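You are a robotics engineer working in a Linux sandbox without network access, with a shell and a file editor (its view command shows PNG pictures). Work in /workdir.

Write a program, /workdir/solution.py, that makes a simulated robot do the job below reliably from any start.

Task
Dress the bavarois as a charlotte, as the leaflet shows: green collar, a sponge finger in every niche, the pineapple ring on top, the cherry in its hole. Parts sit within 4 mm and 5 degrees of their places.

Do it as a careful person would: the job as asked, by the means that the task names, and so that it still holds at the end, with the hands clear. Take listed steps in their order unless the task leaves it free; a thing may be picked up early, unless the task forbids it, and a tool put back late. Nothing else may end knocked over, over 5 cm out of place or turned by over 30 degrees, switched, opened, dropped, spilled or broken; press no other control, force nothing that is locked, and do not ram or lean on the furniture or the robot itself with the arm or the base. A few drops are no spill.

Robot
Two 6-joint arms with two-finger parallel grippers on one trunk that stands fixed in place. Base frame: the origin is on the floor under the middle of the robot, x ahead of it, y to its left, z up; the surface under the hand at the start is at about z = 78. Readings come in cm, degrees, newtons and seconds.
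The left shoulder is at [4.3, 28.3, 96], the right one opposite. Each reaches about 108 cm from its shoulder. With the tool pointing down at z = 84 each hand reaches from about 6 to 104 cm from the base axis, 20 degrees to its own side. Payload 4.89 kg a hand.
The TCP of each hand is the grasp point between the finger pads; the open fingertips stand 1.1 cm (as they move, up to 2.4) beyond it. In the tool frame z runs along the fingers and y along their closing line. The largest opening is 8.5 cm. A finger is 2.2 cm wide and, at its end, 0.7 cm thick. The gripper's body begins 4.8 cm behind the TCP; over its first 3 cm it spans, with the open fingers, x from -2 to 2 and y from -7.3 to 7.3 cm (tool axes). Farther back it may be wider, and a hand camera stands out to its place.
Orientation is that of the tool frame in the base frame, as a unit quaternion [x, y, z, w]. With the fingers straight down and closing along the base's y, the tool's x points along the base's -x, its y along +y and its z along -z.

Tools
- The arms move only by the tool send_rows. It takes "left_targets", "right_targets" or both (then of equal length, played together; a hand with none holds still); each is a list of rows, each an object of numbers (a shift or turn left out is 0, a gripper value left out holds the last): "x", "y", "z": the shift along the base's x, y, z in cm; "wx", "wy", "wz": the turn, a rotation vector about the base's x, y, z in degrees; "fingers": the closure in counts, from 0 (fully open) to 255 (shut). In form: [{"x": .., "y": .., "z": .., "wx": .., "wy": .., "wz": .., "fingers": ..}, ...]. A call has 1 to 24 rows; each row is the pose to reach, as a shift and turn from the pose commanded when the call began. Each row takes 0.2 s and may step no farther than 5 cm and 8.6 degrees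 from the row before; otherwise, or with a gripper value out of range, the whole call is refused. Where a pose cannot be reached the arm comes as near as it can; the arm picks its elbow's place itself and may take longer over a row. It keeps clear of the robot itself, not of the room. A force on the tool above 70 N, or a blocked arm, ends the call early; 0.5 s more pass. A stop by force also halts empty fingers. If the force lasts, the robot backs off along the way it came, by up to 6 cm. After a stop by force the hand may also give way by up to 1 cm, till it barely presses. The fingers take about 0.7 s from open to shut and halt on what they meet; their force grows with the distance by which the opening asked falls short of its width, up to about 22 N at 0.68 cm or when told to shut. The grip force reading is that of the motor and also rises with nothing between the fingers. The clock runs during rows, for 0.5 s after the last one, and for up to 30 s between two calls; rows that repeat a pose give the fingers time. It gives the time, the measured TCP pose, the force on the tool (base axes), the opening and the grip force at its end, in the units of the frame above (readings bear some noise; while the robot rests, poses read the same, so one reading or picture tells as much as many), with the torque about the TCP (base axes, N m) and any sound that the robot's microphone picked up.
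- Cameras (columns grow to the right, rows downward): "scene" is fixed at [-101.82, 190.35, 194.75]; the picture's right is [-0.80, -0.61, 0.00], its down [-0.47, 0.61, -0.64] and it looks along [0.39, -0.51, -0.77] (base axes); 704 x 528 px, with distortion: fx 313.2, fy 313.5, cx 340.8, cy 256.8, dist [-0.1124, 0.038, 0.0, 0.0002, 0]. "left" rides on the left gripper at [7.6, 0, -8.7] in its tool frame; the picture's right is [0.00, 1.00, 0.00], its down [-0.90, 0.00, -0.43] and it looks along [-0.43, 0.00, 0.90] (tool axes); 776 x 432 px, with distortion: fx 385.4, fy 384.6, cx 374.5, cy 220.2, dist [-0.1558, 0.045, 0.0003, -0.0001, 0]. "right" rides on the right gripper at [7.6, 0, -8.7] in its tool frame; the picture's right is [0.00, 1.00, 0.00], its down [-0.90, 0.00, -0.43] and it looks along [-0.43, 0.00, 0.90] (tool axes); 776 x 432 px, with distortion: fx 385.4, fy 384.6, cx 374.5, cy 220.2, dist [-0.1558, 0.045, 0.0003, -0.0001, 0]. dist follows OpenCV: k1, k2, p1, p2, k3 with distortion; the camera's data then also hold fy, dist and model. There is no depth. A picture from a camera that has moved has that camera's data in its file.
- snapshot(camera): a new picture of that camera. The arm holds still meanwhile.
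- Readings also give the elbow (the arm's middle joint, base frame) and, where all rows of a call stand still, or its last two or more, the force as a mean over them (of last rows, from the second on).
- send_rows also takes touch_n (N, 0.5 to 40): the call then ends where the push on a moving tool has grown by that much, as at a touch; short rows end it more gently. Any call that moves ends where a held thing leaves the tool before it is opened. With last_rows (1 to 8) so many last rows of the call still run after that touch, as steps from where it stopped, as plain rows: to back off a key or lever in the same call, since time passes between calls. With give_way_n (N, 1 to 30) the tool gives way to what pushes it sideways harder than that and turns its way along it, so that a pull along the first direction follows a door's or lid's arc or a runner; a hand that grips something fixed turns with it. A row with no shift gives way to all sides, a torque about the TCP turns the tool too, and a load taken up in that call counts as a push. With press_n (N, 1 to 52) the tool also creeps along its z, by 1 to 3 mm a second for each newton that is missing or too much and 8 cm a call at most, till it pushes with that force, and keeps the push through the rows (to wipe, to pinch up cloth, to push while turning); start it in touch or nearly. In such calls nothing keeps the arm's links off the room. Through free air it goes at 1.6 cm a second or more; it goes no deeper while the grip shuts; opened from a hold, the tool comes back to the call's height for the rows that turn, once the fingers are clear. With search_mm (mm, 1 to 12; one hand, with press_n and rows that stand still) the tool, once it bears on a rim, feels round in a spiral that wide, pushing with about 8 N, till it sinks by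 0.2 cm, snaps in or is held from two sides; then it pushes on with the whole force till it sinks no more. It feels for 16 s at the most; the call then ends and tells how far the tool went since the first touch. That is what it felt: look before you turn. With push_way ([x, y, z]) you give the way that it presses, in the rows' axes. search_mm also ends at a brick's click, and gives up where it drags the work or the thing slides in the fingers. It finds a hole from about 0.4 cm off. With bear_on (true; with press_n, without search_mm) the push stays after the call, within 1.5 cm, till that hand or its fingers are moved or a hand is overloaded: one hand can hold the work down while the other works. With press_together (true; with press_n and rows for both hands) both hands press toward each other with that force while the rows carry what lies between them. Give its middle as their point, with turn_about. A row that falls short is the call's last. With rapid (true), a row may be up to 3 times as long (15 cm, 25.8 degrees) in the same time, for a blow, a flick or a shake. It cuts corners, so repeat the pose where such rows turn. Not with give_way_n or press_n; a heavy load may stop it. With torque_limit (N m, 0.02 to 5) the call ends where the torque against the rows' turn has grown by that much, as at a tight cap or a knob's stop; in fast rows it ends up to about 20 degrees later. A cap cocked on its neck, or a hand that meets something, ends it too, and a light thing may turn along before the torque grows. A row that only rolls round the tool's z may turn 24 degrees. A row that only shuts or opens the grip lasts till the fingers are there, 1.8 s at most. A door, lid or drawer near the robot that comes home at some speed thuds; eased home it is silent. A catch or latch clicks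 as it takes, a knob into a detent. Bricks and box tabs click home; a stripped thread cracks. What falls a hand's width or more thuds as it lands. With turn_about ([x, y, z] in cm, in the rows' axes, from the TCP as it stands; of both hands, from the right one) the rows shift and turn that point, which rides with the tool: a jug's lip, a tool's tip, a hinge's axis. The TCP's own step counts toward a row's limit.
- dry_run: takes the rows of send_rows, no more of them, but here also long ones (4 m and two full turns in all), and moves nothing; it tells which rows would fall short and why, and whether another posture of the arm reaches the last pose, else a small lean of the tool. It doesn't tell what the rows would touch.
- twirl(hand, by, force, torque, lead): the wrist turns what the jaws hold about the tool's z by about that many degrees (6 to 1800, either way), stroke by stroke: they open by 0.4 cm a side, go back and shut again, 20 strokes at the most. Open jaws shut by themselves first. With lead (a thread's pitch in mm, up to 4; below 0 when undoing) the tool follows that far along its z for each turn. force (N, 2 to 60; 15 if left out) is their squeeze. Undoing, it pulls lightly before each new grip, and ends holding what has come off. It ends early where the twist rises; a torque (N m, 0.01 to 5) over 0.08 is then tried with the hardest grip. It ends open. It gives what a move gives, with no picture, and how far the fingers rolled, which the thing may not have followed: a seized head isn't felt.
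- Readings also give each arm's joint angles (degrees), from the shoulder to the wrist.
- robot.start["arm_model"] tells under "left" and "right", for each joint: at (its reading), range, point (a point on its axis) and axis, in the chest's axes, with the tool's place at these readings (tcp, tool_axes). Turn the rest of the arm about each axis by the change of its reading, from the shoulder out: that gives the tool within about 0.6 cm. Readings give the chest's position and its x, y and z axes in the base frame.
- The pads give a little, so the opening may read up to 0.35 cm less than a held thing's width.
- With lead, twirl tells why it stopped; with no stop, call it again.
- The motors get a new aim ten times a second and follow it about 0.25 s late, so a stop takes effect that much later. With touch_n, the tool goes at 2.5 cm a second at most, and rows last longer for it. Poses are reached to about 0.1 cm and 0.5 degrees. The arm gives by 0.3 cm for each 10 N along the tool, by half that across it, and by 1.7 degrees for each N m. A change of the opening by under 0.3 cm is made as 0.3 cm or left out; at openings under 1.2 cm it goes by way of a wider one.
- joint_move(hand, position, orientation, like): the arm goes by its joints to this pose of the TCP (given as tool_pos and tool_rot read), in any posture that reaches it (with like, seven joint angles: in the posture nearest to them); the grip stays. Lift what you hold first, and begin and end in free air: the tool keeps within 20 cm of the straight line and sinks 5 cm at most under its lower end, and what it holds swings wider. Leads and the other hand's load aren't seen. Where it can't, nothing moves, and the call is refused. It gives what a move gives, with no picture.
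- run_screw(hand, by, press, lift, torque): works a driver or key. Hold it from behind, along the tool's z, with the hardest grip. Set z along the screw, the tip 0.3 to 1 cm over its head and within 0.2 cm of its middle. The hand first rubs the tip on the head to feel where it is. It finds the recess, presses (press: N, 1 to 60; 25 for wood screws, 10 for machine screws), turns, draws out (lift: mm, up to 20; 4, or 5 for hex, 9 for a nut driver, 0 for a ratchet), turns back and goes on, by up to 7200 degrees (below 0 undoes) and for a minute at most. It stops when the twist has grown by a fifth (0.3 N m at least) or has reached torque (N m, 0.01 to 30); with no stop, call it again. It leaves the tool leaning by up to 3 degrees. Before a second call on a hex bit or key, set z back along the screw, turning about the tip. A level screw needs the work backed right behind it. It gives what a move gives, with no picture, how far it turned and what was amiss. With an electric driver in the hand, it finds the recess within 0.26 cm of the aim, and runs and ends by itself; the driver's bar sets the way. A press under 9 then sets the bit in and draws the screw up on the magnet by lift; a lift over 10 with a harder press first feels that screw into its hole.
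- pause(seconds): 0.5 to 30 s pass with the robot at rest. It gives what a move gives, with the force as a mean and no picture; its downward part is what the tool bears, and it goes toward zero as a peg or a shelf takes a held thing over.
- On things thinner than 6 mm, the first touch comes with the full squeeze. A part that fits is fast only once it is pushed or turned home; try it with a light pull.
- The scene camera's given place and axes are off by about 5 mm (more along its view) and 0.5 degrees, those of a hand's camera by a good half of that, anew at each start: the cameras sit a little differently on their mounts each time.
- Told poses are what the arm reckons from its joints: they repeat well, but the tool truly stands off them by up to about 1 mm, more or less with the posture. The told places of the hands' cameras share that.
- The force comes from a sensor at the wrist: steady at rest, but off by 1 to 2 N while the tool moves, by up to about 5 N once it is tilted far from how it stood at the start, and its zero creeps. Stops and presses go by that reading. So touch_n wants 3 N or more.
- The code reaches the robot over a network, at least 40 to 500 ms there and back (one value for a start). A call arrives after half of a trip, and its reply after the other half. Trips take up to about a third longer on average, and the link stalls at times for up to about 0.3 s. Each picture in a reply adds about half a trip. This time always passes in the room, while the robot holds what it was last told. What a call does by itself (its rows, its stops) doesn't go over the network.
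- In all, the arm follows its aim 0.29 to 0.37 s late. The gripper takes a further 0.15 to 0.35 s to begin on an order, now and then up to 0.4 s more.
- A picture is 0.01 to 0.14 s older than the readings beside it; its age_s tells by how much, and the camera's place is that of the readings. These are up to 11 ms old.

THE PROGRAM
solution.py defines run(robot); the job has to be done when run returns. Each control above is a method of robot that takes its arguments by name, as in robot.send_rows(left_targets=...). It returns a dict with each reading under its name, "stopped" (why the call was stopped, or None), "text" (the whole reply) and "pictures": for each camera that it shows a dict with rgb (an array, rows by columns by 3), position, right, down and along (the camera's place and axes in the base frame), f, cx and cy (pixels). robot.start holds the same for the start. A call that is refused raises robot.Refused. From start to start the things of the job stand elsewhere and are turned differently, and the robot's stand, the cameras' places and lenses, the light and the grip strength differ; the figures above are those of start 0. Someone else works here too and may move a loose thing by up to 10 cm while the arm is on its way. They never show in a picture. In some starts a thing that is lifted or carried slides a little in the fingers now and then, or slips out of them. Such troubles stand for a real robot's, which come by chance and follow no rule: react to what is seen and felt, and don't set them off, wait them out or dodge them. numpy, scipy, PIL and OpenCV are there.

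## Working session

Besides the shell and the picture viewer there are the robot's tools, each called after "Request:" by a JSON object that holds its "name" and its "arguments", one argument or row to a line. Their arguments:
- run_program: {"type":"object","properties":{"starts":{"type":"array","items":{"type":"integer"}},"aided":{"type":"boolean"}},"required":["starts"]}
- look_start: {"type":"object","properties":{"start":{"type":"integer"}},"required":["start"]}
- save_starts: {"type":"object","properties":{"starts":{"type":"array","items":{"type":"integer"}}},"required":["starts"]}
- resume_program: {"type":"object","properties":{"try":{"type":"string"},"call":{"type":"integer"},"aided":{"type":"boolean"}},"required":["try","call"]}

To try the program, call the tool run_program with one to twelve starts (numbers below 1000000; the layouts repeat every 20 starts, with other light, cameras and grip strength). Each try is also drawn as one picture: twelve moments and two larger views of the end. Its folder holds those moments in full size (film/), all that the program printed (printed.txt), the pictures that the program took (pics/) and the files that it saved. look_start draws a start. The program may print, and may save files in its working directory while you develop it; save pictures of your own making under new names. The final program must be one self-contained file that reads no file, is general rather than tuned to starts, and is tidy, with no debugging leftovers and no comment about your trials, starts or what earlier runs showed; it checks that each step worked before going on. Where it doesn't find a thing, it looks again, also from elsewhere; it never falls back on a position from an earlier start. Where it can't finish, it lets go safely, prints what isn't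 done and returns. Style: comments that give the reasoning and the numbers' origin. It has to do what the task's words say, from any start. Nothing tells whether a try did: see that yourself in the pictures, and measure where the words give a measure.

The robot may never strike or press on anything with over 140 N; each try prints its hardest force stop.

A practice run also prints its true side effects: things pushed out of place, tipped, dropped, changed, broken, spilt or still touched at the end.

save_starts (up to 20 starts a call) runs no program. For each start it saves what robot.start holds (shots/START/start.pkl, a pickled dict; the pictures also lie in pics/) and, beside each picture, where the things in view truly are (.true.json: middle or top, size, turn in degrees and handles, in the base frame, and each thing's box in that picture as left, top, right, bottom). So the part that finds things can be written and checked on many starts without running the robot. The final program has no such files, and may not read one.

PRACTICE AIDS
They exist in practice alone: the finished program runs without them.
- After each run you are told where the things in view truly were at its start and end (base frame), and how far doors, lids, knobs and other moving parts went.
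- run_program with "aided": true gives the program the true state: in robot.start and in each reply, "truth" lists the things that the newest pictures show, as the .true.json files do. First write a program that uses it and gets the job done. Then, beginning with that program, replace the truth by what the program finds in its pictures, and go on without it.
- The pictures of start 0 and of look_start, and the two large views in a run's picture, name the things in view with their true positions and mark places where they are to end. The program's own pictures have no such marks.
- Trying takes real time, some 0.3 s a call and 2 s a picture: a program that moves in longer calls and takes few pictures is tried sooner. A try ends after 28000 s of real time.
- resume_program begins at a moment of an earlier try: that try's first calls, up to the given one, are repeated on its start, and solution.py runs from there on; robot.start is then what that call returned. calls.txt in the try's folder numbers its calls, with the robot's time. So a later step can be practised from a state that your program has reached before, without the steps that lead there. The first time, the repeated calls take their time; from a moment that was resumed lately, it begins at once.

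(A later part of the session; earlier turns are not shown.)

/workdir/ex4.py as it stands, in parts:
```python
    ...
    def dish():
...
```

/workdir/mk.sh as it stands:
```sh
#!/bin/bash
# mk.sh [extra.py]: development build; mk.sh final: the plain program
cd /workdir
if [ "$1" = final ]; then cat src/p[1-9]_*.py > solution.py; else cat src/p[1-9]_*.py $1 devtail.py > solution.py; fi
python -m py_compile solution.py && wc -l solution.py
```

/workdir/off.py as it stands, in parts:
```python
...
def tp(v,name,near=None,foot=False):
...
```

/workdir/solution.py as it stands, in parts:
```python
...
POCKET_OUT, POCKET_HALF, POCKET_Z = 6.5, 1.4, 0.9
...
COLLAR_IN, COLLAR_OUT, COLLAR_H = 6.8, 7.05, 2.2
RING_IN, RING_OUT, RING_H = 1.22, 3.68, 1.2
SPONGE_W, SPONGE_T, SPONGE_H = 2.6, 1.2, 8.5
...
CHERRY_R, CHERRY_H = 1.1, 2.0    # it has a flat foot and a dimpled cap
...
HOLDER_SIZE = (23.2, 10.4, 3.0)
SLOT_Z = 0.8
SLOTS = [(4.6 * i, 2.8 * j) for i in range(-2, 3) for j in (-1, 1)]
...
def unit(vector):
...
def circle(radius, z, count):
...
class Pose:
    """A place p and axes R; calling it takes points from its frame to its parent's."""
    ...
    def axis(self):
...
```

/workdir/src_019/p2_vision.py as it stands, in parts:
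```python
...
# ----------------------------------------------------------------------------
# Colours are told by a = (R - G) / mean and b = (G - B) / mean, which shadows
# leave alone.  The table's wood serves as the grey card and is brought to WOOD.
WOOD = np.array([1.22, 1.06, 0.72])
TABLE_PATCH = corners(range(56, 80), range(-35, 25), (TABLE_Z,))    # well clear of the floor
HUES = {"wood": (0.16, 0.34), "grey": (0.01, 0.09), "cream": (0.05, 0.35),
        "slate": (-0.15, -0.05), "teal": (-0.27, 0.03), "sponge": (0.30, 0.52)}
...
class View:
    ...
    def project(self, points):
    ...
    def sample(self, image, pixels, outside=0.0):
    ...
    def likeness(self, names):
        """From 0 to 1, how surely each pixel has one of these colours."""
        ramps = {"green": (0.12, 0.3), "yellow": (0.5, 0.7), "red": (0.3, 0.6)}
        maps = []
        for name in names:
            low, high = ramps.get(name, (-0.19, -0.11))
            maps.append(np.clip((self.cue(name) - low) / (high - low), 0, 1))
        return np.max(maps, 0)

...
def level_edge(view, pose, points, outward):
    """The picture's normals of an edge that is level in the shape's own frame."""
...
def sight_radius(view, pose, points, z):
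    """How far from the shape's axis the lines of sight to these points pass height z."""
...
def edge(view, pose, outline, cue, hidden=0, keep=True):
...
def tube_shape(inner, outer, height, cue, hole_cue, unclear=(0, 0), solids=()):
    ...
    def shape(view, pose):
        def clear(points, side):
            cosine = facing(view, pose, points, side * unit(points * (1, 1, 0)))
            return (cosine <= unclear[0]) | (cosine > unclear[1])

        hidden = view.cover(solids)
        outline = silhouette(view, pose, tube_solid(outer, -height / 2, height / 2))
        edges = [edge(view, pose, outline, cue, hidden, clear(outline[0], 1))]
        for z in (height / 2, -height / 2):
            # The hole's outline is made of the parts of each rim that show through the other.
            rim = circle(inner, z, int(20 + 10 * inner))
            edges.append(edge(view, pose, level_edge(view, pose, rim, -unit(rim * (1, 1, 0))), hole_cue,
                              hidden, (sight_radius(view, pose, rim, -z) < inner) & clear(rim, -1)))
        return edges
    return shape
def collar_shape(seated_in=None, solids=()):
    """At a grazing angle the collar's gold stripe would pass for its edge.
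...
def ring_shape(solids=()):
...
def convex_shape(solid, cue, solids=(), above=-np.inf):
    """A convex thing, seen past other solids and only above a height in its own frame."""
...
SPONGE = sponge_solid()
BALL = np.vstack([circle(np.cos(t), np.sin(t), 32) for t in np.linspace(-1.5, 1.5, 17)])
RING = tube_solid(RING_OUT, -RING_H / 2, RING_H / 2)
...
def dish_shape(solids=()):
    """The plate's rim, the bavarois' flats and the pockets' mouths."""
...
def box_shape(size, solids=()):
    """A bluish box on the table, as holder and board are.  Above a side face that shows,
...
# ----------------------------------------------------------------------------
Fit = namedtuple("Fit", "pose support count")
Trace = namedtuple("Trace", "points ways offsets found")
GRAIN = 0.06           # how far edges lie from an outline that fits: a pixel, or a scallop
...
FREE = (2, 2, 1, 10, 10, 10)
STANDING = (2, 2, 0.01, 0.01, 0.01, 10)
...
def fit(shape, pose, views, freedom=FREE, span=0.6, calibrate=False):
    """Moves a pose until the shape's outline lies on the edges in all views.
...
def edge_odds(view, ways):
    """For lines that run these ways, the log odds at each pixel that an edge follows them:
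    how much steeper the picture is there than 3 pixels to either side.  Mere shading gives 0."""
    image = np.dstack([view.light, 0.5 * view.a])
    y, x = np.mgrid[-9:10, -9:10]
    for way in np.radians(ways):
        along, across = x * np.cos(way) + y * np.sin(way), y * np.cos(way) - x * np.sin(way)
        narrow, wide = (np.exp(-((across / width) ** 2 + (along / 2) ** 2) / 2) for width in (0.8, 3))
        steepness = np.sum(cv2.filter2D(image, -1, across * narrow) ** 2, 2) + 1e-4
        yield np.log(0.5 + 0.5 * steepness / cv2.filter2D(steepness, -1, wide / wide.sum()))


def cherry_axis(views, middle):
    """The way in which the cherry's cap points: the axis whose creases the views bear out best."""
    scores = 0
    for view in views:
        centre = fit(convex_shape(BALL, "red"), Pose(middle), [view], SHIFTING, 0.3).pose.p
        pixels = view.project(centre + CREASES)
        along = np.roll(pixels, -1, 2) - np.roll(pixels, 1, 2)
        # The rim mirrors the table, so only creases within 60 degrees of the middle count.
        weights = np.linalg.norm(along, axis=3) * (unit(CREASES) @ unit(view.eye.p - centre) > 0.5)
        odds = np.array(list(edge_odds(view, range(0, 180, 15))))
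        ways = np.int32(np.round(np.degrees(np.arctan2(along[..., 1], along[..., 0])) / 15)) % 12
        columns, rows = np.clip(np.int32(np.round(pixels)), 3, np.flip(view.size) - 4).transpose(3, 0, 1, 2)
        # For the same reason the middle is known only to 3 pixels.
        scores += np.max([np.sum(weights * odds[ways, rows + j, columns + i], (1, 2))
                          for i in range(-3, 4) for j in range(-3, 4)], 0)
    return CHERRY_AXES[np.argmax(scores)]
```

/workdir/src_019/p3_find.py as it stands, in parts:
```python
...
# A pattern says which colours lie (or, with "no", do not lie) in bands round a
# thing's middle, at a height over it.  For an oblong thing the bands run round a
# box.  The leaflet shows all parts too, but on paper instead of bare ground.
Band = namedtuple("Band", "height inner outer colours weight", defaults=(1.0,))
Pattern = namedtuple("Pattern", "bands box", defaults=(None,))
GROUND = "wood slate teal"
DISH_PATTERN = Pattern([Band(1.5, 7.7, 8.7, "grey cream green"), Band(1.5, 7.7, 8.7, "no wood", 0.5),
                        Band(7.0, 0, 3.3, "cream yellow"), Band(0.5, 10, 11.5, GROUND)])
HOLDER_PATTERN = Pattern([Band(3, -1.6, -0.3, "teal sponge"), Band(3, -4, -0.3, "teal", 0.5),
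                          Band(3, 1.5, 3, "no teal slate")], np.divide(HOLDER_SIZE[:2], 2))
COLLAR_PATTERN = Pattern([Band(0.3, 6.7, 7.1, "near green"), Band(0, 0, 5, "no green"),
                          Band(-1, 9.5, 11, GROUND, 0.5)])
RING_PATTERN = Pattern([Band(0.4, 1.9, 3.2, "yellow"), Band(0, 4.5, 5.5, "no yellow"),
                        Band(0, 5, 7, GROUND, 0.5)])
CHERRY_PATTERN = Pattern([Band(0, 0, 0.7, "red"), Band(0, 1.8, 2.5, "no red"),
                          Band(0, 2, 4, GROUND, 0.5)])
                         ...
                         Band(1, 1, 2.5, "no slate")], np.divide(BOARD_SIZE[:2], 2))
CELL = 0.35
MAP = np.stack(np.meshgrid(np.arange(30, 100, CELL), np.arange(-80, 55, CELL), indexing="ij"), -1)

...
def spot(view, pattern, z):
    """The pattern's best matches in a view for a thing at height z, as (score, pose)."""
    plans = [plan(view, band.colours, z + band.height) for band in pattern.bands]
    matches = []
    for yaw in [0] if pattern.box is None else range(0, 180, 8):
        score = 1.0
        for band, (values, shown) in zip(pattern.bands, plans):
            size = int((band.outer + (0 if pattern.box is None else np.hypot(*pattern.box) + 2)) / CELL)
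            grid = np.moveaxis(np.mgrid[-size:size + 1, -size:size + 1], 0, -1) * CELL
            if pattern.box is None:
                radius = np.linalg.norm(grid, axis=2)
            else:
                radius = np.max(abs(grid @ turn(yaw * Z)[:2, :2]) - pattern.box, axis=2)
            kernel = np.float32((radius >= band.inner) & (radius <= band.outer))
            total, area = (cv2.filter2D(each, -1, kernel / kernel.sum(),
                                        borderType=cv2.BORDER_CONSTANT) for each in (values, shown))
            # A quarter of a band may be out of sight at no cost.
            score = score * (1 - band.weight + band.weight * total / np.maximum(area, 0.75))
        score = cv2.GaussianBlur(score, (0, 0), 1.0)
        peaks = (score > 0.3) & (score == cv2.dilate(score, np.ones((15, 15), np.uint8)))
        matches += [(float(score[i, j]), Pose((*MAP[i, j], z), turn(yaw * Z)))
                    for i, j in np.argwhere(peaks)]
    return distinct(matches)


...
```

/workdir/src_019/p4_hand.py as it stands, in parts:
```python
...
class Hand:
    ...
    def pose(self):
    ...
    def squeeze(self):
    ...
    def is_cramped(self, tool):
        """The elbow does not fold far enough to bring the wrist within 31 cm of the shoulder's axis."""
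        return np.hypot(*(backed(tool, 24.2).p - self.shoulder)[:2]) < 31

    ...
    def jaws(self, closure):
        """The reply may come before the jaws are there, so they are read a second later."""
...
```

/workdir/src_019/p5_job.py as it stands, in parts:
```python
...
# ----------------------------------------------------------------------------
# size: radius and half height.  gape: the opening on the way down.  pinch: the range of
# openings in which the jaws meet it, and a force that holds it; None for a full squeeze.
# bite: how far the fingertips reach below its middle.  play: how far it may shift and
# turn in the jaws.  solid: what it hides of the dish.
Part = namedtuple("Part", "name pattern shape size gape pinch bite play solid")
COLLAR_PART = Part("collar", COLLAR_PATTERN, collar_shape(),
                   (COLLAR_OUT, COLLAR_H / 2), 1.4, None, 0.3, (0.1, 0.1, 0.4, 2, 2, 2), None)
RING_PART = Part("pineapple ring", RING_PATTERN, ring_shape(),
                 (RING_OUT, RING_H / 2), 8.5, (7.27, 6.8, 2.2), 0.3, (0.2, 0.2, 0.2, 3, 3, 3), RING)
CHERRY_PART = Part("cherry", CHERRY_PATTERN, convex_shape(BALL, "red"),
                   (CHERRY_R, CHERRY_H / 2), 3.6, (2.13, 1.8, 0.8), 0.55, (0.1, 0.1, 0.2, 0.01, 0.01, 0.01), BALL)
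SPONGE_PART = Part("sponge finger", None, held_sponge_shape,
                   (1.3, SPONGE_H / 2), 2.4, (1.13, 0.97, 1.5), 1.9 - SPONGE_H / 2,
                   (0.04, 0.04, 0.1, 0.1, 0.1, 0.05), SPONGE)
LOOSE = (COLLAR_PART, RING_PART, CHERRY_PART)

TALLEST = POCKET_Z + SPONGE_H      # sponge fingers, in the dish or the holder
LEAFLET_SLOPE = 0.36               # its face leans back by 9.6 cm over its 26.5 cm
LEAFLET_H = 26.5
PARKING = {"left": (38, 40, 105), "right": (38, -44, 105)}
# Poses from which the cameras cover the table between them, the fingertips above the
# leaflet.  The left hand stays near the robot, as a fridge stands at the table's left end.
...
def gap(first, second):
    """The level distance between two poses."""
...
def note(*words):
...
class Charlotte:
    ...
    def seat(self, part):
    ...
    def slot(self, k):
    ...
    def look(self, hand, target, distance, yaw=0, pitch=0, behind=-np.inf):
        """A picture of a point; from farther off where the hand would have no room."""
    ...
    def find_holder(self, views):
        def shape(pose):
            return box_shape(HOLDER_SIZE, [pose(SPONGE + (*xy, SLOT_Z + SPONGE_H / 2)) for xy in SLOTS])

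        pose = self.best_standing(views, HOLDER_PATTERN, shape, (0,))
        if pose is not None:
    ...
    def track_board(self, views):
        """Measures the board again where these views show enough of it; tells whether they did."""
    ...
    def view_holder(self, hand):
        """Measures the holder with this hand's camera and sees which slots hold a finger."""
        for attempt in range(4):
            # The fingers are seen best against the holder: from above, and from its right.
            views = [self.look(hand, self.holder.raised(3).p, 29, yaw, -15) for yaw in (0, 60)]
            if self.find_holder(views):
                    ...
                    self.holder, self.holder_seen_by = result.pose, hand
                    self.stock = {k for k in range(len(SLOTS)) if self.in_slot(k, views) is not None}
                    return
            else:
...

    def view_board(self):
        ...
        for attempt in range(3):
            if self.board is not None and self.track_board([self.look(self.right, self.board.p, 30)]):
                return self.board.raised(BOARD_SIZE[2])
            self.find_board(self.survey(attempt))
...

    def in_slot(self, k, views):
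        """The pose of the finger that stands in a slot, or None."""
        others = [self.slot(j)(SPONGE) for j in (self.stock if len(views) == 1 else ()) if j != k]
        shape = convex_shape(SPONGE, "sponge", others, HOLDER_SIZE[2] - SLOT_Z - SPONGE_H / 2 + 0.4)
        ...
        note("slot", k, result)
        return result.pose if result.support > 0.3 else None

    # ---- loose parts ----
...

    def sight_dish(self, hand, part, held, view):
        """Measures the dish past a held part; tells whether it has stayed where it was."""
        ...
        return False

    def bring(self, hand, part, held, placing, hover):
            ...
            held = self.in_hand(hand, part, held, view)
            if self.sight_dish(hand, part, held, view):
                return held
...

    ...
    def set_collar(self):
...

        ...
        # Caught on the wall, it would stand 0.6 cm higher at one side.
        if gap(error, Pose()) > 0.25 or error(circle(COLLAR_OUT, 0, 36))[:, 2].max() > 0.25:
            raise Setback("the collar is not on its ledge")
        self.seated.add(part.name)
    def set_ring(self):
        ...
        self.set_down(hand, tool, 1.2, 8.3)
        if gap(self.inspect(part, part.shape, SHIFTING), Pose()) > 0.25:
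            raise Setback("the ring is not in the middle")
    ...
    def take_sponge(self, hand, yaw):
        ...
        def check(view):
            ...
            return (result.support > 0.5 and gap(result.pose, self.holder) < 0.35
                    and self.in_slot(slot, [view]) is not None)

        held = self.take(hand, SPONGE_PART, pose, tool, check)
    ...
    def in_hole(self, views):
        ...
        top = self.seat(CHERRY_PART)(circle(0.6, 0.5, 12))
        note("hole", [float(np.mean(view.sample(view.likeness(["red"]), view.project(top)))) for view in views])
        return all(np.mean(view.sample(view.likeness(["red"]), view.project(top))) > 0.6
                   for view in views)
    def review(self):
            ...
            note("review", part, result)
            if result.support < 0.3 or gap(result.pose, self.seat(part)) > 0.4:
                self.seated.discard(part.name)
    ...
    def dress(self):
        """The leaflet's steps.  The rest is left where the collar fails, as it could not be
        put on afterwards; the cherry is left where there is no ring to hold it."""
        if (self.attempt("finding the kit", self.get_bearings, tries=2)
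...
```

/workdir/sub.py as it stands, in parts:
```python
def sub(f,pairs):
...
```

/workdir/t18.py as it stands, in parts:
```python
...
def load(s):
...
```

View /workdir/runs/020_start69/film.png

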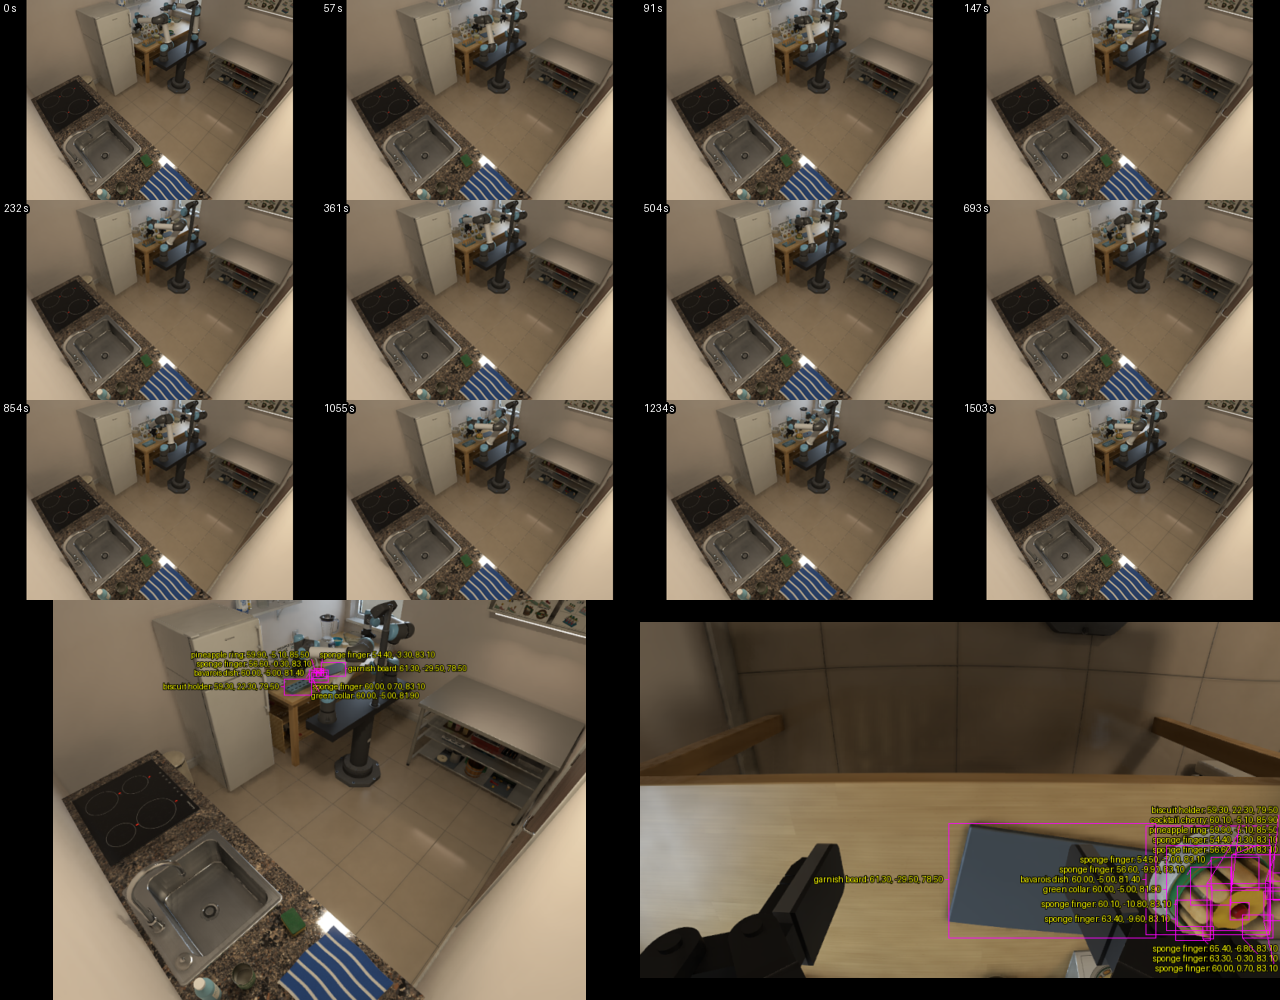

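```bash
cd /workdir && ls; cat off.py | head -60; ls runs | head -80; ls *.png
```

```text
__pycache__
a.png
b.png
cal2.pkl
cal9.pkl
cals.pkl
cherry.pkl
col.py
devtail.py
dishgeo.py
ex1.py
ex2.py
ex3.py
ex4.py
ex5.py
ex6.py
ex7.py
geo.py
hook1.py
hook2.py
hook3.py
hook4.py
hook5.py
hook6.py
hook7.py
inhand.pkl
lib0.py
lib1.py
m0.png
m1.png
m2.png
m3.png
mk.sh
mont.py
off.py
pics
runs
shots
sn.py
solution.py
src
src_014
src_019
start0
sub.py
t1.py
t10.py
t11.py
t12.py
t13.py
t14.py
t15.py
t16.py
t17.py
t18.py
t19.py
t2.py
t20.py
t21.py
t22.py
t23.py
t24.py
t25.py
t26.py
t27.py
t28.py
t29.py
t3.py
t30.py
t31.py
t32.py
t33.py
t34.py
t35.py
t36.py
t37.py
t38.py
t39.py
t4.py
t40.py
t41.py
t42.py
t5.py
t6.py
t7.py
t8.py
t9.py
tab.py
import pickle,glob,os,sys,time
exec(''.join(open(f).read() for f in sorted(glob.glob('/workdir/src/p[123]_*.py'))))
np.set_printoptions(precision=2,suppress=True,linewidth=200)
def cams(start):
    st=pickle.load(open(f'/workdir/shots/{start%20}/start.pkl','rb'))
    return {h:Camera(st['pictures'][h],Pose(st[h+'_tool_pos'],Rotation.from_quat(st[h+'_tool_rot']).as_matrix())) for h in('left','right')}
def lv(run,name,C):
    r=pickle.load(open(f'/workdir/runs/{run}/snap_{name}.pkl','rb')); h,p=list(r['pictures'].items())[0]
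    v=View(p,C[h],r['state'][h+'_width']); v.rgb=p['rgb']; v.truth=r.get('truth'); v.hand=h; return v
def tp(v,name,near=None,foot=False):
    c=[t for t in v.truth if t['name']==name]
    if not c: return None
    if near is not None: c.sort(key=lambda t:np.linalg.norm(np.array(t['centre'])-near))
    t=c[0]; p=np.array(t['centre'],float)
    if foot: p[2]=78
    P=Pose(p,turn(t['yaw']*Z)); P.t=t['tilt']; return P
def draw(v,shape,pose,r=170,sc=2.5,at=None,extra=()):
    u0=v.project(pose.p if at is None else at); M=np.array([[sc,0,-sc*(u0[0]-r)],[0,sc,-sc*(u0[1]-r)]])
    im=(255*(v.rgb[:,:,::-1]/255.)**0.75).astype(np.uint8).copy()
    cs,_=cv2.findContours(v.blind,cv2.RETR_LIST,cv2.CHAIN_APPROX_NONE); cv2.drawContours(im,cs,-1,(255,0,255),1)
    im=cv2.warpAffine(im,M,(int(2*r*sc),int(2*r*sc)),flags=cv2.INTER_CUBIC)
    for shape,pose in [(shape,pose),*extra]:
        t=trace(v,shape,pose,0.25)
        for u,o,f in zip(v.project(t.points),t.offsets,t.found):
            cv2.circle(im,tuple(np.round((u-u0+r)*sc).astype(int)),1,(255,0,0) if f and abs(o)<2*GRAIN else (0,0,255),-1)
    return im
def sheet(ims,cols,f='a.png'):
    ims=list(ims)
    while len(ims)%cols: ims.append(ims[0]*0)
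    cv2.imwrite('/workdir/'+f,np.vstack([np.hstack(ims[i:i+cols]) for i in range(0,len(ims),cols)]))
def ld(run,n):
    d=glob.glob(f'/workdir/runs/{run:03}_*')[0] if isinstance(run,int) else '/workdir/runs/'+run
    r=pickle.load(open(f'{d}/v{n:03}.pkl','rb')); p=dict(r['picture']); p['rgb']=cv2.imdecode(p['rgb'],1)
    C=Camera(p,Pose()); C.on_tool=Pose(*r['on_tool']); C.error=Pose(*r['error']); C.woods=list(r['woods'])
    v=View(p,C,r['opening']); v.rgb=p['rgb']; v.truth=r['truth']; v.hand=r['hand']; v.r=r
    v.dish=Pose(*r['dish']) if r['dish'] else None; v.holder=Pose(*r['holder']) if r['holder'] else None
    return v
002_start0
003_start2
003_start9
004_start1
005_start1
005_start11
005_start12
005_start4
005_start6
005_start8
006_start11
007_start11
008_start11
008_start12
008_start21
009_start22
010_start22
011_start23
011_start34
012_start23
012_start27
012_start29
012_start35
012_start42
013_start46
013_start49
013_start54
013_start58
013_start62
014_start60
014_start63
014_start65
014_start67
014_start69
014_start70
014_start71
014_start73
014_start75
014_start76
014_start77
014_start79
015_start79
016_start22
016_start37
016_start41
016_start44
016_start46
016_start48
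016_start52
016_start70
016_start74
016_start76
016_start78
016_start79
017_start41
017_start69
018_start22
018_start70
019_start22
019_start74
020_start10
020_start22
020_start3
020_start5
020_start69
020_start7
020_start70
020_start74
a.png
b.png
m0.png
m1.png
m2.png
m3.png
```

```bash
cd /workdir && cat > t43.py <<'E'
from off import *
# rectify the leaflet from the picture that shows it best
best=[]
for run in ['020_start5','020_start10','020_start22']:
    cand=[]
    for f in sorted(glob.glob(f'runs/{run}/v*.pkl')):
        n=int(f[-7:-4]); r=pickle.load(open(f,'rb'))
        L=[t for t in r['truth'] if t['name']=='leaflet']
        if L: cand.append((n,L[0]))
    print(run,[(n,l.get('box')) for n,l in cand][:20], cand[0][1] if cand else None)
E
python t43.py | cut -c1-900; ls runs/002_start0 runs/002_start0/pics | head -40
```

```text
020_start5 [(3, None), (6, None), (7, None), (8, None), (9, None), (10, None), (11, None), (12, None), (13, None), (14, None), (15, None), (16, None), (17, None), (23, None), (24, None), (25, None), (27, None), (29, None), (30, None), (31, None)] {'name': 'leaflet', 'centre': [85.5, -6.5, 91.3], 'size': [42.0, 19.3, 26.5], 'yaw': -90.0, 'tilt': 0, 'foot_top_z': [78.0, 104.5]}
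020_start10 [(6, None), (7, None), (8, None), (9, None), (10, None), (11, None), (12, None), (13, None), (14, None), (15, None), (16, None), (17, None), (23, None), (24, None), (25, None), (27, None), (31, None), (32, None), (33, None), (37, None)] {'name': 'leaflet', 'centre': [90.0, 4.9, 91.3], 'size': [42.0, 19.3, 26.5], 'yaw': -90.0, 'tilt': 0, 'foot_top_z': [78.0, 104.5]}
020_start22 [(3, None), (6, None), (7, None), (8, None), (9, None), (10, None), (11, None), (12, None), (13, None), (14, None), (15, None), (16, None), (17, None), (23, None), (24, None), (25, None), (27, None), (31, None), (32, None), (33, None)] {'name': 'leaflet', 'centre': [95.5, -1.5, 91.3], 'size': [42.0, 19.3, 26.5], 'yaw': -90.0, 'tilt': 0, 'foot_top_z': [78.0, 104.5]}
runs/002_start0:
calls.txt
film
film.png
pics
printed.txt
snap_1.pkl
snap_2.pkl
snap_3.pkl
snap_4.pkl
snap_5.pkl
snap_6.pkl
snap_7.pkl
snap_8.pkl
snap_9.pkl
solution.py

runs/002_start0/pics:
000_left.json
000_left.png
000_right.json
000_right.png
000_scene.json
000_scene.png
003_right.json
003_right.png
005_right.json
005_right.png
008_right.json
008_right.png
010_right.json
010_right.png
013_right.json
013_right.png
015_right.json
015_right.png
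017_right.json
017_right.png
020_right.json
020_right.png
```

```bash
cd /workdir && python - <<'E'
import cv2,glob,numpy as np
fs=sorted(glob.glob('runs/002_start0/pics/0*_right.png'))[1:]
ims=[cv2.resize(cv2.imread(f),None,fx=.6,fy=.6,interpolation=cv2.INTER_AREA) for f in fs]
while len(ims)%3: ims.append(ims[0]*0)
cv2.imwrite('a.png',np.vstack([np.hstack(ims[i:i+3]) for i in range(0,len(ims),3)])); print(fs)
E
```

```text
['runs/002_start0/pics/003_right.png', 'runs/002_start0/pics/005_right.png', 'runs/002_start0/pics/008_right.png', 'runs/002_start0/pics/010_right.png', 'runs/002_start0/pics/013_right.png', 'runs/002_start0/pics/015_right.png', 'runs/002_start0/pics/017_right.png', 'runs/002_start0/pics/020_right.png', 'runs/002_start0/pics/022_right.png']
```

View /workdir/a.png

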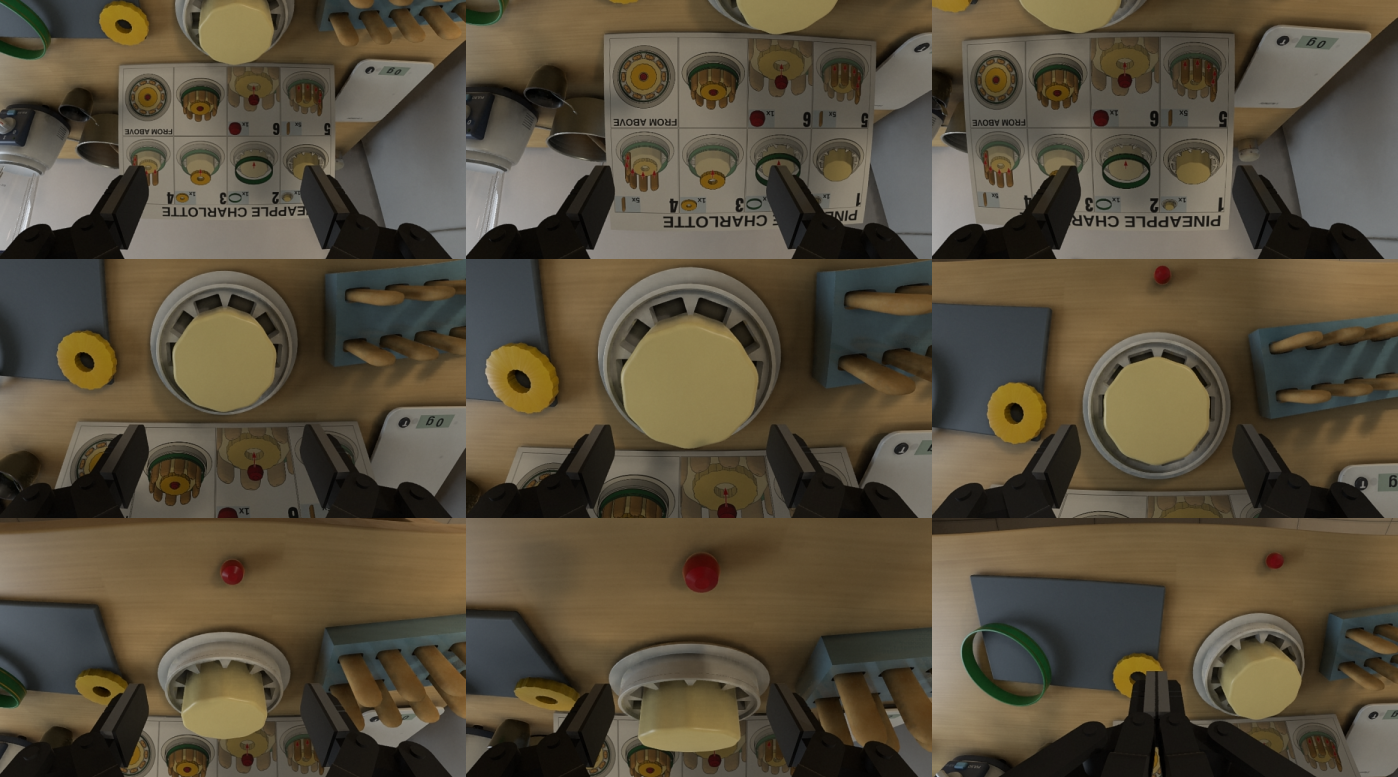

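```bash
cd /workdir && python - <<'E'
import glob,re,collections,numpy as np
D=collections.defaultdict(list)
for f in glob.glob('runs/020_*/log.txt')+glob.glob('runs/016_*/log.txt'):
    for l in open(f):
        m=re.match(r'\s*[\d.]+ #\d+ (.*?)fit\(.*?sup ([\d.]+) n (\d+)',l)
        if m:
            k=re.sub(r'(left|right)\(.*?\)|\d+v?','',m[1]).strip()
            D[k].append((float(m[2]),int(m[3])))
for k,v in sorted(D.items()):
    v=np.array(v); print(f'{k:32}',len(v),np.percentile(v[:,0],[0,2,10,50,90]).round(2),np.percentile(v[:,1],[0,10,50]))
E
grep -h "took" runs/020_*/log.txt | sed -E 's/.*took (left|right)\(w ([0-9.]+) f ([0-9.]+)\) (.*)/\4 \2 \3/' | sort | awk '{k=$1; w=$(NF-1); f=$NF; if(!(k in n)){wl[k]=99;fl[k]=99}; n[k]++; if(w<wl[k])wl[k]=w; if(w>wh[k])wh[k]=w; if(f<fl[k])fl[k]=f; if(f>fh[k])fh[k]=f} END{for(k in n)print k,n[k],wl[k],wh[k],fl[k],fh[k]}'
awk 'length>100{print FILENAME": "FNR": "length}' src/*.py
```

```text
axis cherry                      46 [0.41 0.44 0.51 0.62 0.79] [108. 125. 163.]
board                            83 [0.46 0.58 0.83 0.98 1.  ] [ 27.  130.2 278. ]
calibrate                        41 [0.04 0.73 0.94 0.97 0.99] [607. 909. 927.]
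check cherry                     54 [0.71 0.72 0.76 0.93 1.  ] [40. 44. 48.]
check collar                     48 [0.84 0.86 0.87 0.94 1.  ] [ 74.  92. 106.]
check pineapple ring             39 [0.   0.68 0.92 0.98 1.  ] [  0. 127. 139.]
holder                           27 [1. 1. 1. 1. 1.] [211.  217.2 228. ]
holder check                     190 [0.84 0.9  0.98 1.   1.  ] [41. 49. 69.]
in hand  cherry                  19 [0.84 0.85 0.87 0.95 1.  ] [31. 32. 36.]
in hand  collar                  19 [0.98 0.98 0.99 1.   1.  ] [78. 79. 99.]
in hand  pineapple ring          19 [0.87 0.89 0.94 0.96 0.99] [112.  119.8 125. ]
in hand  sponge finger           190 [0.51 0.6  0.7  0.86 0.97] [18.  27.  46.5]
inspect cherry                   11 [0.49 0.49 0.49 0.61 0.71] [41. 44. 54.]
inspect collar                   19 [0.88 0.88 0.91 0.99 1.  ] [182.  195.6 202. ]
inspect pineapple ring           19 [0.77 0.78 0.81 0.88 0.93] [192.  201.8 216. ]
lie cherry                       2 [0. 0. 0. 0. 0.] [0.  0.9 4.5]
measure cherry                   32 [0.12 0.36 0.7  0.82 0.96] [19.  50.4 84.5]
measure collar                   24 [0.65 0.66 0.69 0.72 0.83] [205.  218.2 230.5]
measure pineapple ring           20 [0.82 0.82 0.83 0.92 0.95] [183.  194.6 213.5]
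review collar                    19 [0.38 0.42 0.64 0.83 0.87] [36.  52.2 68. ]
review pineapple ring            19 [0.56 0.56 0.59 0.62 0.68] [129.  133.8 143. ]
slot                             460 [0.   0.   0.64 0.95 1.  ] [ 0. 35. 54.]
track                            704 [0.9  0.95 0.96 0.99 1.  ] [56. 67. 86.]
pineapple 8 7.04 7.28 2.2 4.6
sponge 80 1.19 1.21 1.6 4.4
cherry 15 2.07 2.16 0.8 1.8
collar 8 0.24 0.32 19.8 39.7
src/p2_vision.py: 183: 104
src/p2_vision.py: 385: 102
src/p2_vision.py: 401: 108
src/p3_find.py: 10: 101
src/p3_find.py: 47: 104
src/p4_hand.py: 59: 104
src/p5_job.py: 14: 114
src/p5_job.py: 171: 104
src/p5_job.py: 251: 101
src/p5_job.py: 260: 102
src/p5_job.py: 642: 112
```

```bash
cd /workdir && cat sub.py && python - <<'E'
from sub import *
sub('p2_vision.py',[
('''            edges.append(edge(view, pose, level_edge(view, pose, rim, -unit(rim * (1, 1, 0))), hole_cue,
                              hidden, (sight_radius(view, pose, rim, -z) < inner) & clear(rim, -1)))
''','''            outline = level_edge(view, pose, rim, -unit(rim * (1, 1, 0)))
            shows = (sight_radius(view, pose, rim, -z) < inner) & clear(rim, -1)
            edges.append(edge(view, pose, outline, hole_cue, hidden, shows))
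'''),
('''        narrow, wide = (np.exp(-((across / width) ** 2 + (along / 2) ** 2) / 2) for width in (0.8, 3))
''','''        narrow, wide = (np.exp(-((across / width) ** 2 + (along / 2) ** 2) / 2)
                        for width in (0.8, 3))
'''),
('''        columns, rows = np.clip(np.int32(np.round(pixels)), 3, np.flip(view.size) - 4).transpose(3, 0, 1, 2)
''','''        inside = np.clip(np.int32(np.round(pixels)), 3, np.flip(view.size) - 4)
        columns, rows = np.moveaxis(inside, -1, 0)
'''),
('''Fit = namedtuple("Fit", "pose support count")
''','''# support: the share of an outline that has its edge.  count: how many points do.
# Grain and wood lend an outline a support of up to 0.2 by chance, and a thing in plain view
# has 0.8 or more.  So 0.6 or 0.7 is asked of dish, holder and board, and 0.3 to 0.5 of what
# glints, lies in a shadow or stands among things of its own colour.
Fit = namedtuple("Fit", "pose support count")
'''),
('''# Colours are told by a = (R - G) / mean and b = (G - B) / mean, which shadows
# leave alone.  The table's wood serves as the grey card and is brought to WOOD.
''','''# Colours are told by a = (R - G) / mean and b = (G - B) / mean, which shadows
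# leave alone.  The table's wood serves as the grey card and is brought to WOOD.
# HUES gives (a, b) for the kit's pale materials, read off pictures so balanced.
'''),
('''        """From 0 to 1, how surely each pixel has one of these colours."""
''','''        """From 0 to 1, how surely each pixel has one of these colours.  Each ramp
        spans the gap between a colour's own cue and that of the other materials."""
'''),
])
sub('p3_find.py',[
('''DISH_PATTERN = Pattern([Band(1.5, 7.7, 8.7, "grey cream green"), Band(1.5, 7.7, 8.7, "no wood", 0.5),
                        Band(7.0, 0, 3.3, "cream yellow"), Band(0.5, 10, 11.5, GROUND)])
''','''DISH_PATTERN = Pattern([Band(1.5, 7.7, 8.7, "grey cream green"),
                        Band(1.5, 7.7, 8.7, "no wood", 0.5),
                        Band(7.0, 0, 3.3, "cream yellow"), Band(0.5, 10, 11.5, GROUND)])
'''),
('''    matches = []
    for yaw in [0] if pattern.box is None else range(0, 180, 8):
''','''    extent = 0 if pattern.box is None else np.hypot(*pattern.box) + 2
    matches = []
    for yaw in [0] if pattern.box is None else range(0, 180, 8):
'''),
('''            size = int((band.outer + (0 if pattern.box is None else np.hypot(*pattern.box) + 2)) / CELL)
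''','''            size = int((band.outer + extent) / CELL)
'''),
('''CELL = 0.35
''','''# The map covers the table as far as the arms reach, in cells about as wide as the collar's wall.
CELL = 0.35
'''),
('''# thing's middle, at a height over it.  For an oblong thing the bands run round a
# box.  The leaflet shows all parts too, but on paper instead of bare ground.
''','''# thing's middle, at a height over it.  The bands follow from the kit's sizes; for an
# oblong thing they run round a box.  The leaflet shows all parts too, but on paper
# instead of bare ground.
'''),
])
sub('p4_hand.py',[
('''        """The elbow does not fold far enough to bring the wrist within 31 cm of the shoulder's axis."""
''','''        """The elbow cannot fold so far as to bring the wrist within 31 cm of the shoulder."""
'''),
])
sub('p5_job.py',[
('''# size: radius and half height.  gape: the opening on the way down.  pinch: the range of
# openings in which the jaws meet it, and a force that holds it; None for a full squeeze.
# bite: how far the fingertips reach below its middle.  play: how far it may shift and
# turn in the jaws.  solid: what it hides of the dish.
Part = namedtuple("Part", "name pattern shape size gape pinch bite play solid")
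COLLAR_PART = Part("collar", COLLAR_PATTERN, collar_shape(),
                   (COLLAR_OUT, COLLAR_H / 2), 1.4, None, 0.3, (0.1, 0.1, 0.4, 2, 2, 2), None)
RING_PART = Part("pineapple ring", RING_PATTERN, ring_shape(),
                 (RING_OUT, RING_H / 2), 8.5, (7.27, 6.8, 2.2), 0.3, (0.2, 0.2, 0.2, 3, 3, 3), RING)
CHERRY_PART = Part("cherry", CHERRY_PATTERN, convex_shape(BALL, "red"),
                   (CHERRY_R, CHERRY_H / 2), 3.6, (2.13, 1.8, 0.8), 0.55, (0.1, 0.1, 0.2, 0.01, 0.01, 0.01), BALL)
SPONGE_PART = Part("sponge finger", None, held_sponge_shape,
                   (1.3, SPONGE_H / 2), 2.4, (1.13, 0.97, 1.5), 1.9 - SPONGE_H / 2,
                   (0.04, 0.04, 0.1, 0.1, 0.1, 0.05), SPONGE)
''','''# size:  its radius and half its height.
# gape:  the opening on the way down: its width and 0.6 cm a side.
# pinch: the range of openings in which the jaws meet it, and a force that holds it.  Food dents
#        from 7 N, and one more count adds up to 3 N.  None for a full squeeze.
# bite:  how far the fingertips reach below its middle.
# play:  how far it may shift and turn in the jaws.
# solid: what it hides of the dish.
Part = namedtuple("Part", "name pattern shape size gape pinch bite play solid")
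COLLAR_PART = Part("collar", COLLAR_PATTERN, collar_shape(), size=(COLLAR_OUT, COLLAR_H / 2),
                   gape=1.4, pinch=None, bite=0.3, play=(0.1, 0.1, 0.4, 2, 2, 2), solid=None)
RING_PART = Part("pineapple ring", RING_PATTERN, ring_shape(), size=(RING_OUT, RING_H / 2),
                 gape=8.5, pinch=(7.27, 6.8, 2.2), bite=0.3,
                 play=(0.2, 0.2, 0.2, 3, 3, 3), solid=RING)
CHERRY_PART = Part("cherry", CHERRY_PATTERN, convex_shape(BALL, "red"),
                   size=(CHERRY_R, CHERRY_H / 2), gape=3.6, pinch=(2.13, 1.8, 0.8), bite=0.55,
                   play=(0.1, 0.1, 0.2, 0.01, 0.01, 0.01), solid=BALL)
# A sponge finger is held by its top 1.9 cm, which stand above the bavarois.
SPONGE_PART = Part("sponge finger", None, held_sponge_shape, size=(SPONGE_W / 2, SPONGE_H / 2),
                   gape=2.4, pinch=(1.13, 0.97, 1.5), bite=1.9 - SPONGE_H / 2,
                   play=(0.04, 0.04, 0.1, 0.1, 0.1, 0.05), solid=SPONGE)
'''),
('''TALLEST = POCKET_Z + SPONGE_H      # sponge fingers, in the dish or the holder
''','''TOLERANCE = 0.4                    # the task's 4 mm
WELL_PLACED = TOLERANCE - 0.15     # what is left of them beside the error of measuring
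TALLEST = POCKET_Z + SPONGE_H      # sponge fingers, in the dish or the holder
'''),
('''PARKING = {"left": (38, 40, 105), "right": (38, -44, 105)}
''','''PARKING = {"left": (38, 40, 105), "right": (38, -44, 105)}     # clear of the other arm's work
'''),
('''            return box_shape(HOLDER_SIZE, [pose(SPONGE + (*xy, SLOT_Z + SPONGE_H / 2)) for xy in SLOTS])
''','''            return box_shape(HOLDER_SIZE,
                             [pose(SPONGE + (*xy, SLOT_Z + SPONGE_H / 2)) for xy in SLOTS])
'''),
('''                    self.stock = {k for k in range(len(SLOTS)) if self.in_slot(k, views) is not None}
''','''                    self.stock = {k for k in range(len(SLOTS)) if self.in_slot(k, views)}
'''),
('''            if self.board is not None and self.track_board([self.look(self.right, self.board.p, 30)]):
''','''            if self.board and self.track_board([self.look(self.right, self.board.p, 30)]):
'''),
('''        """The pose of the finger that stands in a slot, or None."""
''','''        """Whether a finger stands in a slot."""
'''),
('''        return result.pose if result.support > 0.3 else None
''','''        return result.support > 0.3
'''),
('''                    and self.in_slot(slot, [view]) is not None)
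''','''                    and self.in_slot(slot, [view]))
'''),
('''        if gap(error, Pose()) > 0.25 or error(circle(COLLAR_OUT, 0, 36))[:, 2].max() > 0.25:
''','''        if max(gap(error, Pose()), *error(circle(COLLAR_OUT, 0, 36))[:, 2]) > WELL_PLACED:
'''),
('''SHIFTING), Pose()) > 0.25:''','''SHIFTING), Pose()) > WELL_PLACED:'''),
('''gap(result.pose, self.seat(part)) > 0.4:''','''gap(result.pose, self.seat(part)) > TOLERANCE:'''),
('''        note("hole", [float(np.mean(view.sample(view.likeness(["red"]), view.project(top)))) for view in views])
''',''),
('''        """The leaflet's steps.  The rest is left where the collar fails, as it could not be
        put on afterwards; the cherry is left where there is no ring to hold it."""''',
'''        """The leaflet's steps.  Where the collar fails, the rest is left undone, as the collar
        could not be put on over it; without the ring there is no hole for the cherry."""'''),
])
E
cat > strip.py <<'E'
"""Builds the plain program from src, without the development notes."""
import ast,glob
text=''.join(open(f).read() for f in sorted(glob.glob('/workdir/src/p[1-9]_*.py')))
lines=text.splitlines(True); drop=set()
for n in ast.walk(ast.parse(text)):
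    if isinstance(n,ast.Expr) and isinstance(n.value,ast.Call) and getattr(n.value.func,'id','')=='note': drop|=set(range(n.lineno,n.end_lineno+1))
    if isinstance(n,ast.FunctionDef) and n.name=='note': drop|=set(range(n.lineno,n.end_lineno+3))
open('/workdir/solution.py','w').write(''.join(l for i,l in enumerate(lines,1) if i not in drop).rstrip()+'\n')
E
sed -i 's#then cat src/p\[1-9\]_\*.py > solution.py;#then python strip.py;#' mk.sh && ./mk.sh final && awk 'length>100{print FNR": "length}' solution.py; grep -n "note\|truth" solution.py; python -m pyflakes solution.py 2>&1 | head; python - <<'E'
import ast,re
t=open('/workdir/solution.py').read(); T=ast.parse(t)
names=set()
for n in ast.walk(T):
    if isinstance(n,(ast.FunctionDef,ast.ClassDef)): names.add(n.name)
    if isinstance(n,ast.Name) and isinstance(n.ctx,ast.Store): names.add(n.id)
    if isinstance(n,ast.Attribute) and isinstance(n.ctx,ast.Store): names.add(n.attr)
loads={n.id for n in ast.walk(T) if isinstance(n,ast.Name) and isinstance(n.ctx,ast.Load)}|{n.attr for n in ast.walk(T) if isinstance(n,ast.Attribute) and isinstance(n.ctx,ast.Load)}
print('unused',names-loads)
for f in ast.walk(T):
    if isinstance(f,ast.FunctionDef):
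        st={n.id for n in ast.walk(f) if isinstance(n,ast.Name) and isinstance(n.ctx,ast.Store)}|{a.arg for a in f.args.args}
        ld={n.id for n in ast.walk(f) if isinstance(n,ast.Name) and isinstance(n.ctx,ast.Load)}
        if st-ld-{'_','self'}: print(f.name,st-ld)
E
```

```text
def sub(f,pairs):
    f='/workdir/src/'+f; s=open(f).read()
    for a,b in pairs:
        assert s.count(a)==1,(f,a,s.count(a))
        s=s.replace(a,b)
    open(f,'w').write(s)
def between(f,start,end,text):
    f='/workdir/src/'+f; s=open(f).read(); assert s.count(start)==1,(start,s.count(start)); a=s.index(start); b=s.index(end,a+1)
    open(f,'w').write(s[:a]+text+s[b:])
1430 solution.py
python3.13: No module named pyflakes
unused {'__matmul__', '__init__', '_', '__call__'}
sight_dish {'hand'}
```

```bash
cd /workdir && python - <<'E'
from sub import *
s=open('src/p5_job.py').read()
s=s.replace('def sight_dish(self, hand, part, held, view)','def sight_dish(self, part, held, view)').replace('self.sight_dish(hand, part,','self.sight_dish(part,')
s=s.replace('its width and 0.6 cm a side','its width and about 0.6 cm a side')
open('src/p5_job.py','w').write(s)
sub('p4_hand.py',[('The elbow cannot fold so far as to bring the wrist within 31 cm of the shoulder.',"The elbow cannot fold to bring the wrist within 31 cm of the shoulder's axis.")])
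E
cat > t44.py <<'E'
from off import *
rng=np.random.default_rng(0); out={}
for run in ['020_start5','020_start22','020_start69']:
  for n in range(18,40,2):
    v=ld(run,n)
    for k in range(4):
        e=v.eye; d=e.R@np.array([rng.uniform(-.6,.6),rng.uniform(-.4,.1),1]); p=e.p+d*(79-e.p[2])/d[2]
        for name,shape,fr,true in [('ring',ring_shape(),FREE,'pineapple ring'),('collar',collar_shape(),FREE,'green collar'),('cherry',convex_shape(BALL,'red'),FREE,'cocktail cherry'),('dish',dish_shape(),STANDING,'bavarois dish')]:
            t=tp(v,true)
            if t is not None and np.linalg.norm((t.p-p)[:2])<5: continue
            out.setdefault(name,[]).append(fit(shape,Pose(p if name!='dish' else (*p[:2],78)),[v],fr,1.0).support)
for k,x in out.items(): print(k,len(x),np.percentile(x,[50,90,97,100]).round(2))
E
python t44.py
```

```text
ring 115 [0.13 0.23 0.36 0.62]
collar 117 [0.08 0.19 0.3  0.65]
cherry 132 [0.16 0.41 0.58 0.91]
dish 123 [0.09 0.16 0.25 0.38]
```

```bash
cd /workdir && sed -i 's/a support of up to 0.2 by chance/a support of about 0.15 by chance/' src/p2_vision.py && ./mk.sh final && grep -c "note" solution.py; cat > verdict.py <<'E'
"""Scores 'truly, at the end' lines pasted into a file or found in a run folder."""
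import re,sys,numpy as np
def score(line):
    T=[(m[1].strip(),np.array(eval(m[2])),float(m[3])) for m in re.finditer(r'([a-z ]+) middle (\[.*?\]), turned (-?[\d.]+)',line.split('cm):')[1])]
    d=[t for t in T if t[0]=='bavarois dish'][0]; c=d[1][:2]; out=[]; fs=[]; ks=set()
    for n,p,y in T:
        z={'green collar':81.9,'pineapple ring':85.5,'cocktail cherry':85.9}.get(n)
        if z: out.append(f"{n.split()[-1]} {np.linalg.norm(p-(*c,z)):.2f}")
        if n=='sponge finger':
            k=round((np.degrees(np.arctan2(*(p[:2]-c)[::-1]))-d[2])/36); b=d[2]+36*k; ks.add(k%10)
            fs.append((np.linalg.norm(p-(*(c+5.75*np.array([np.cos(np.radians(b)),np.sin(np.radians(b))])),83.15)),abs((y-b-90+90)%180-90)))
    return out,len(ks),np.max(fs,0).round(2)
if __name__=='__main__':
    for l in sys.stdin:
        if 'at the end (base' in l: print(*score(l))
E
ls runs/020_start5 | grep -v pkl
```

```text
1430 solution.py
0
calls.txt
film
film.png
log.txt
pics
printed.txt
solution.py
```

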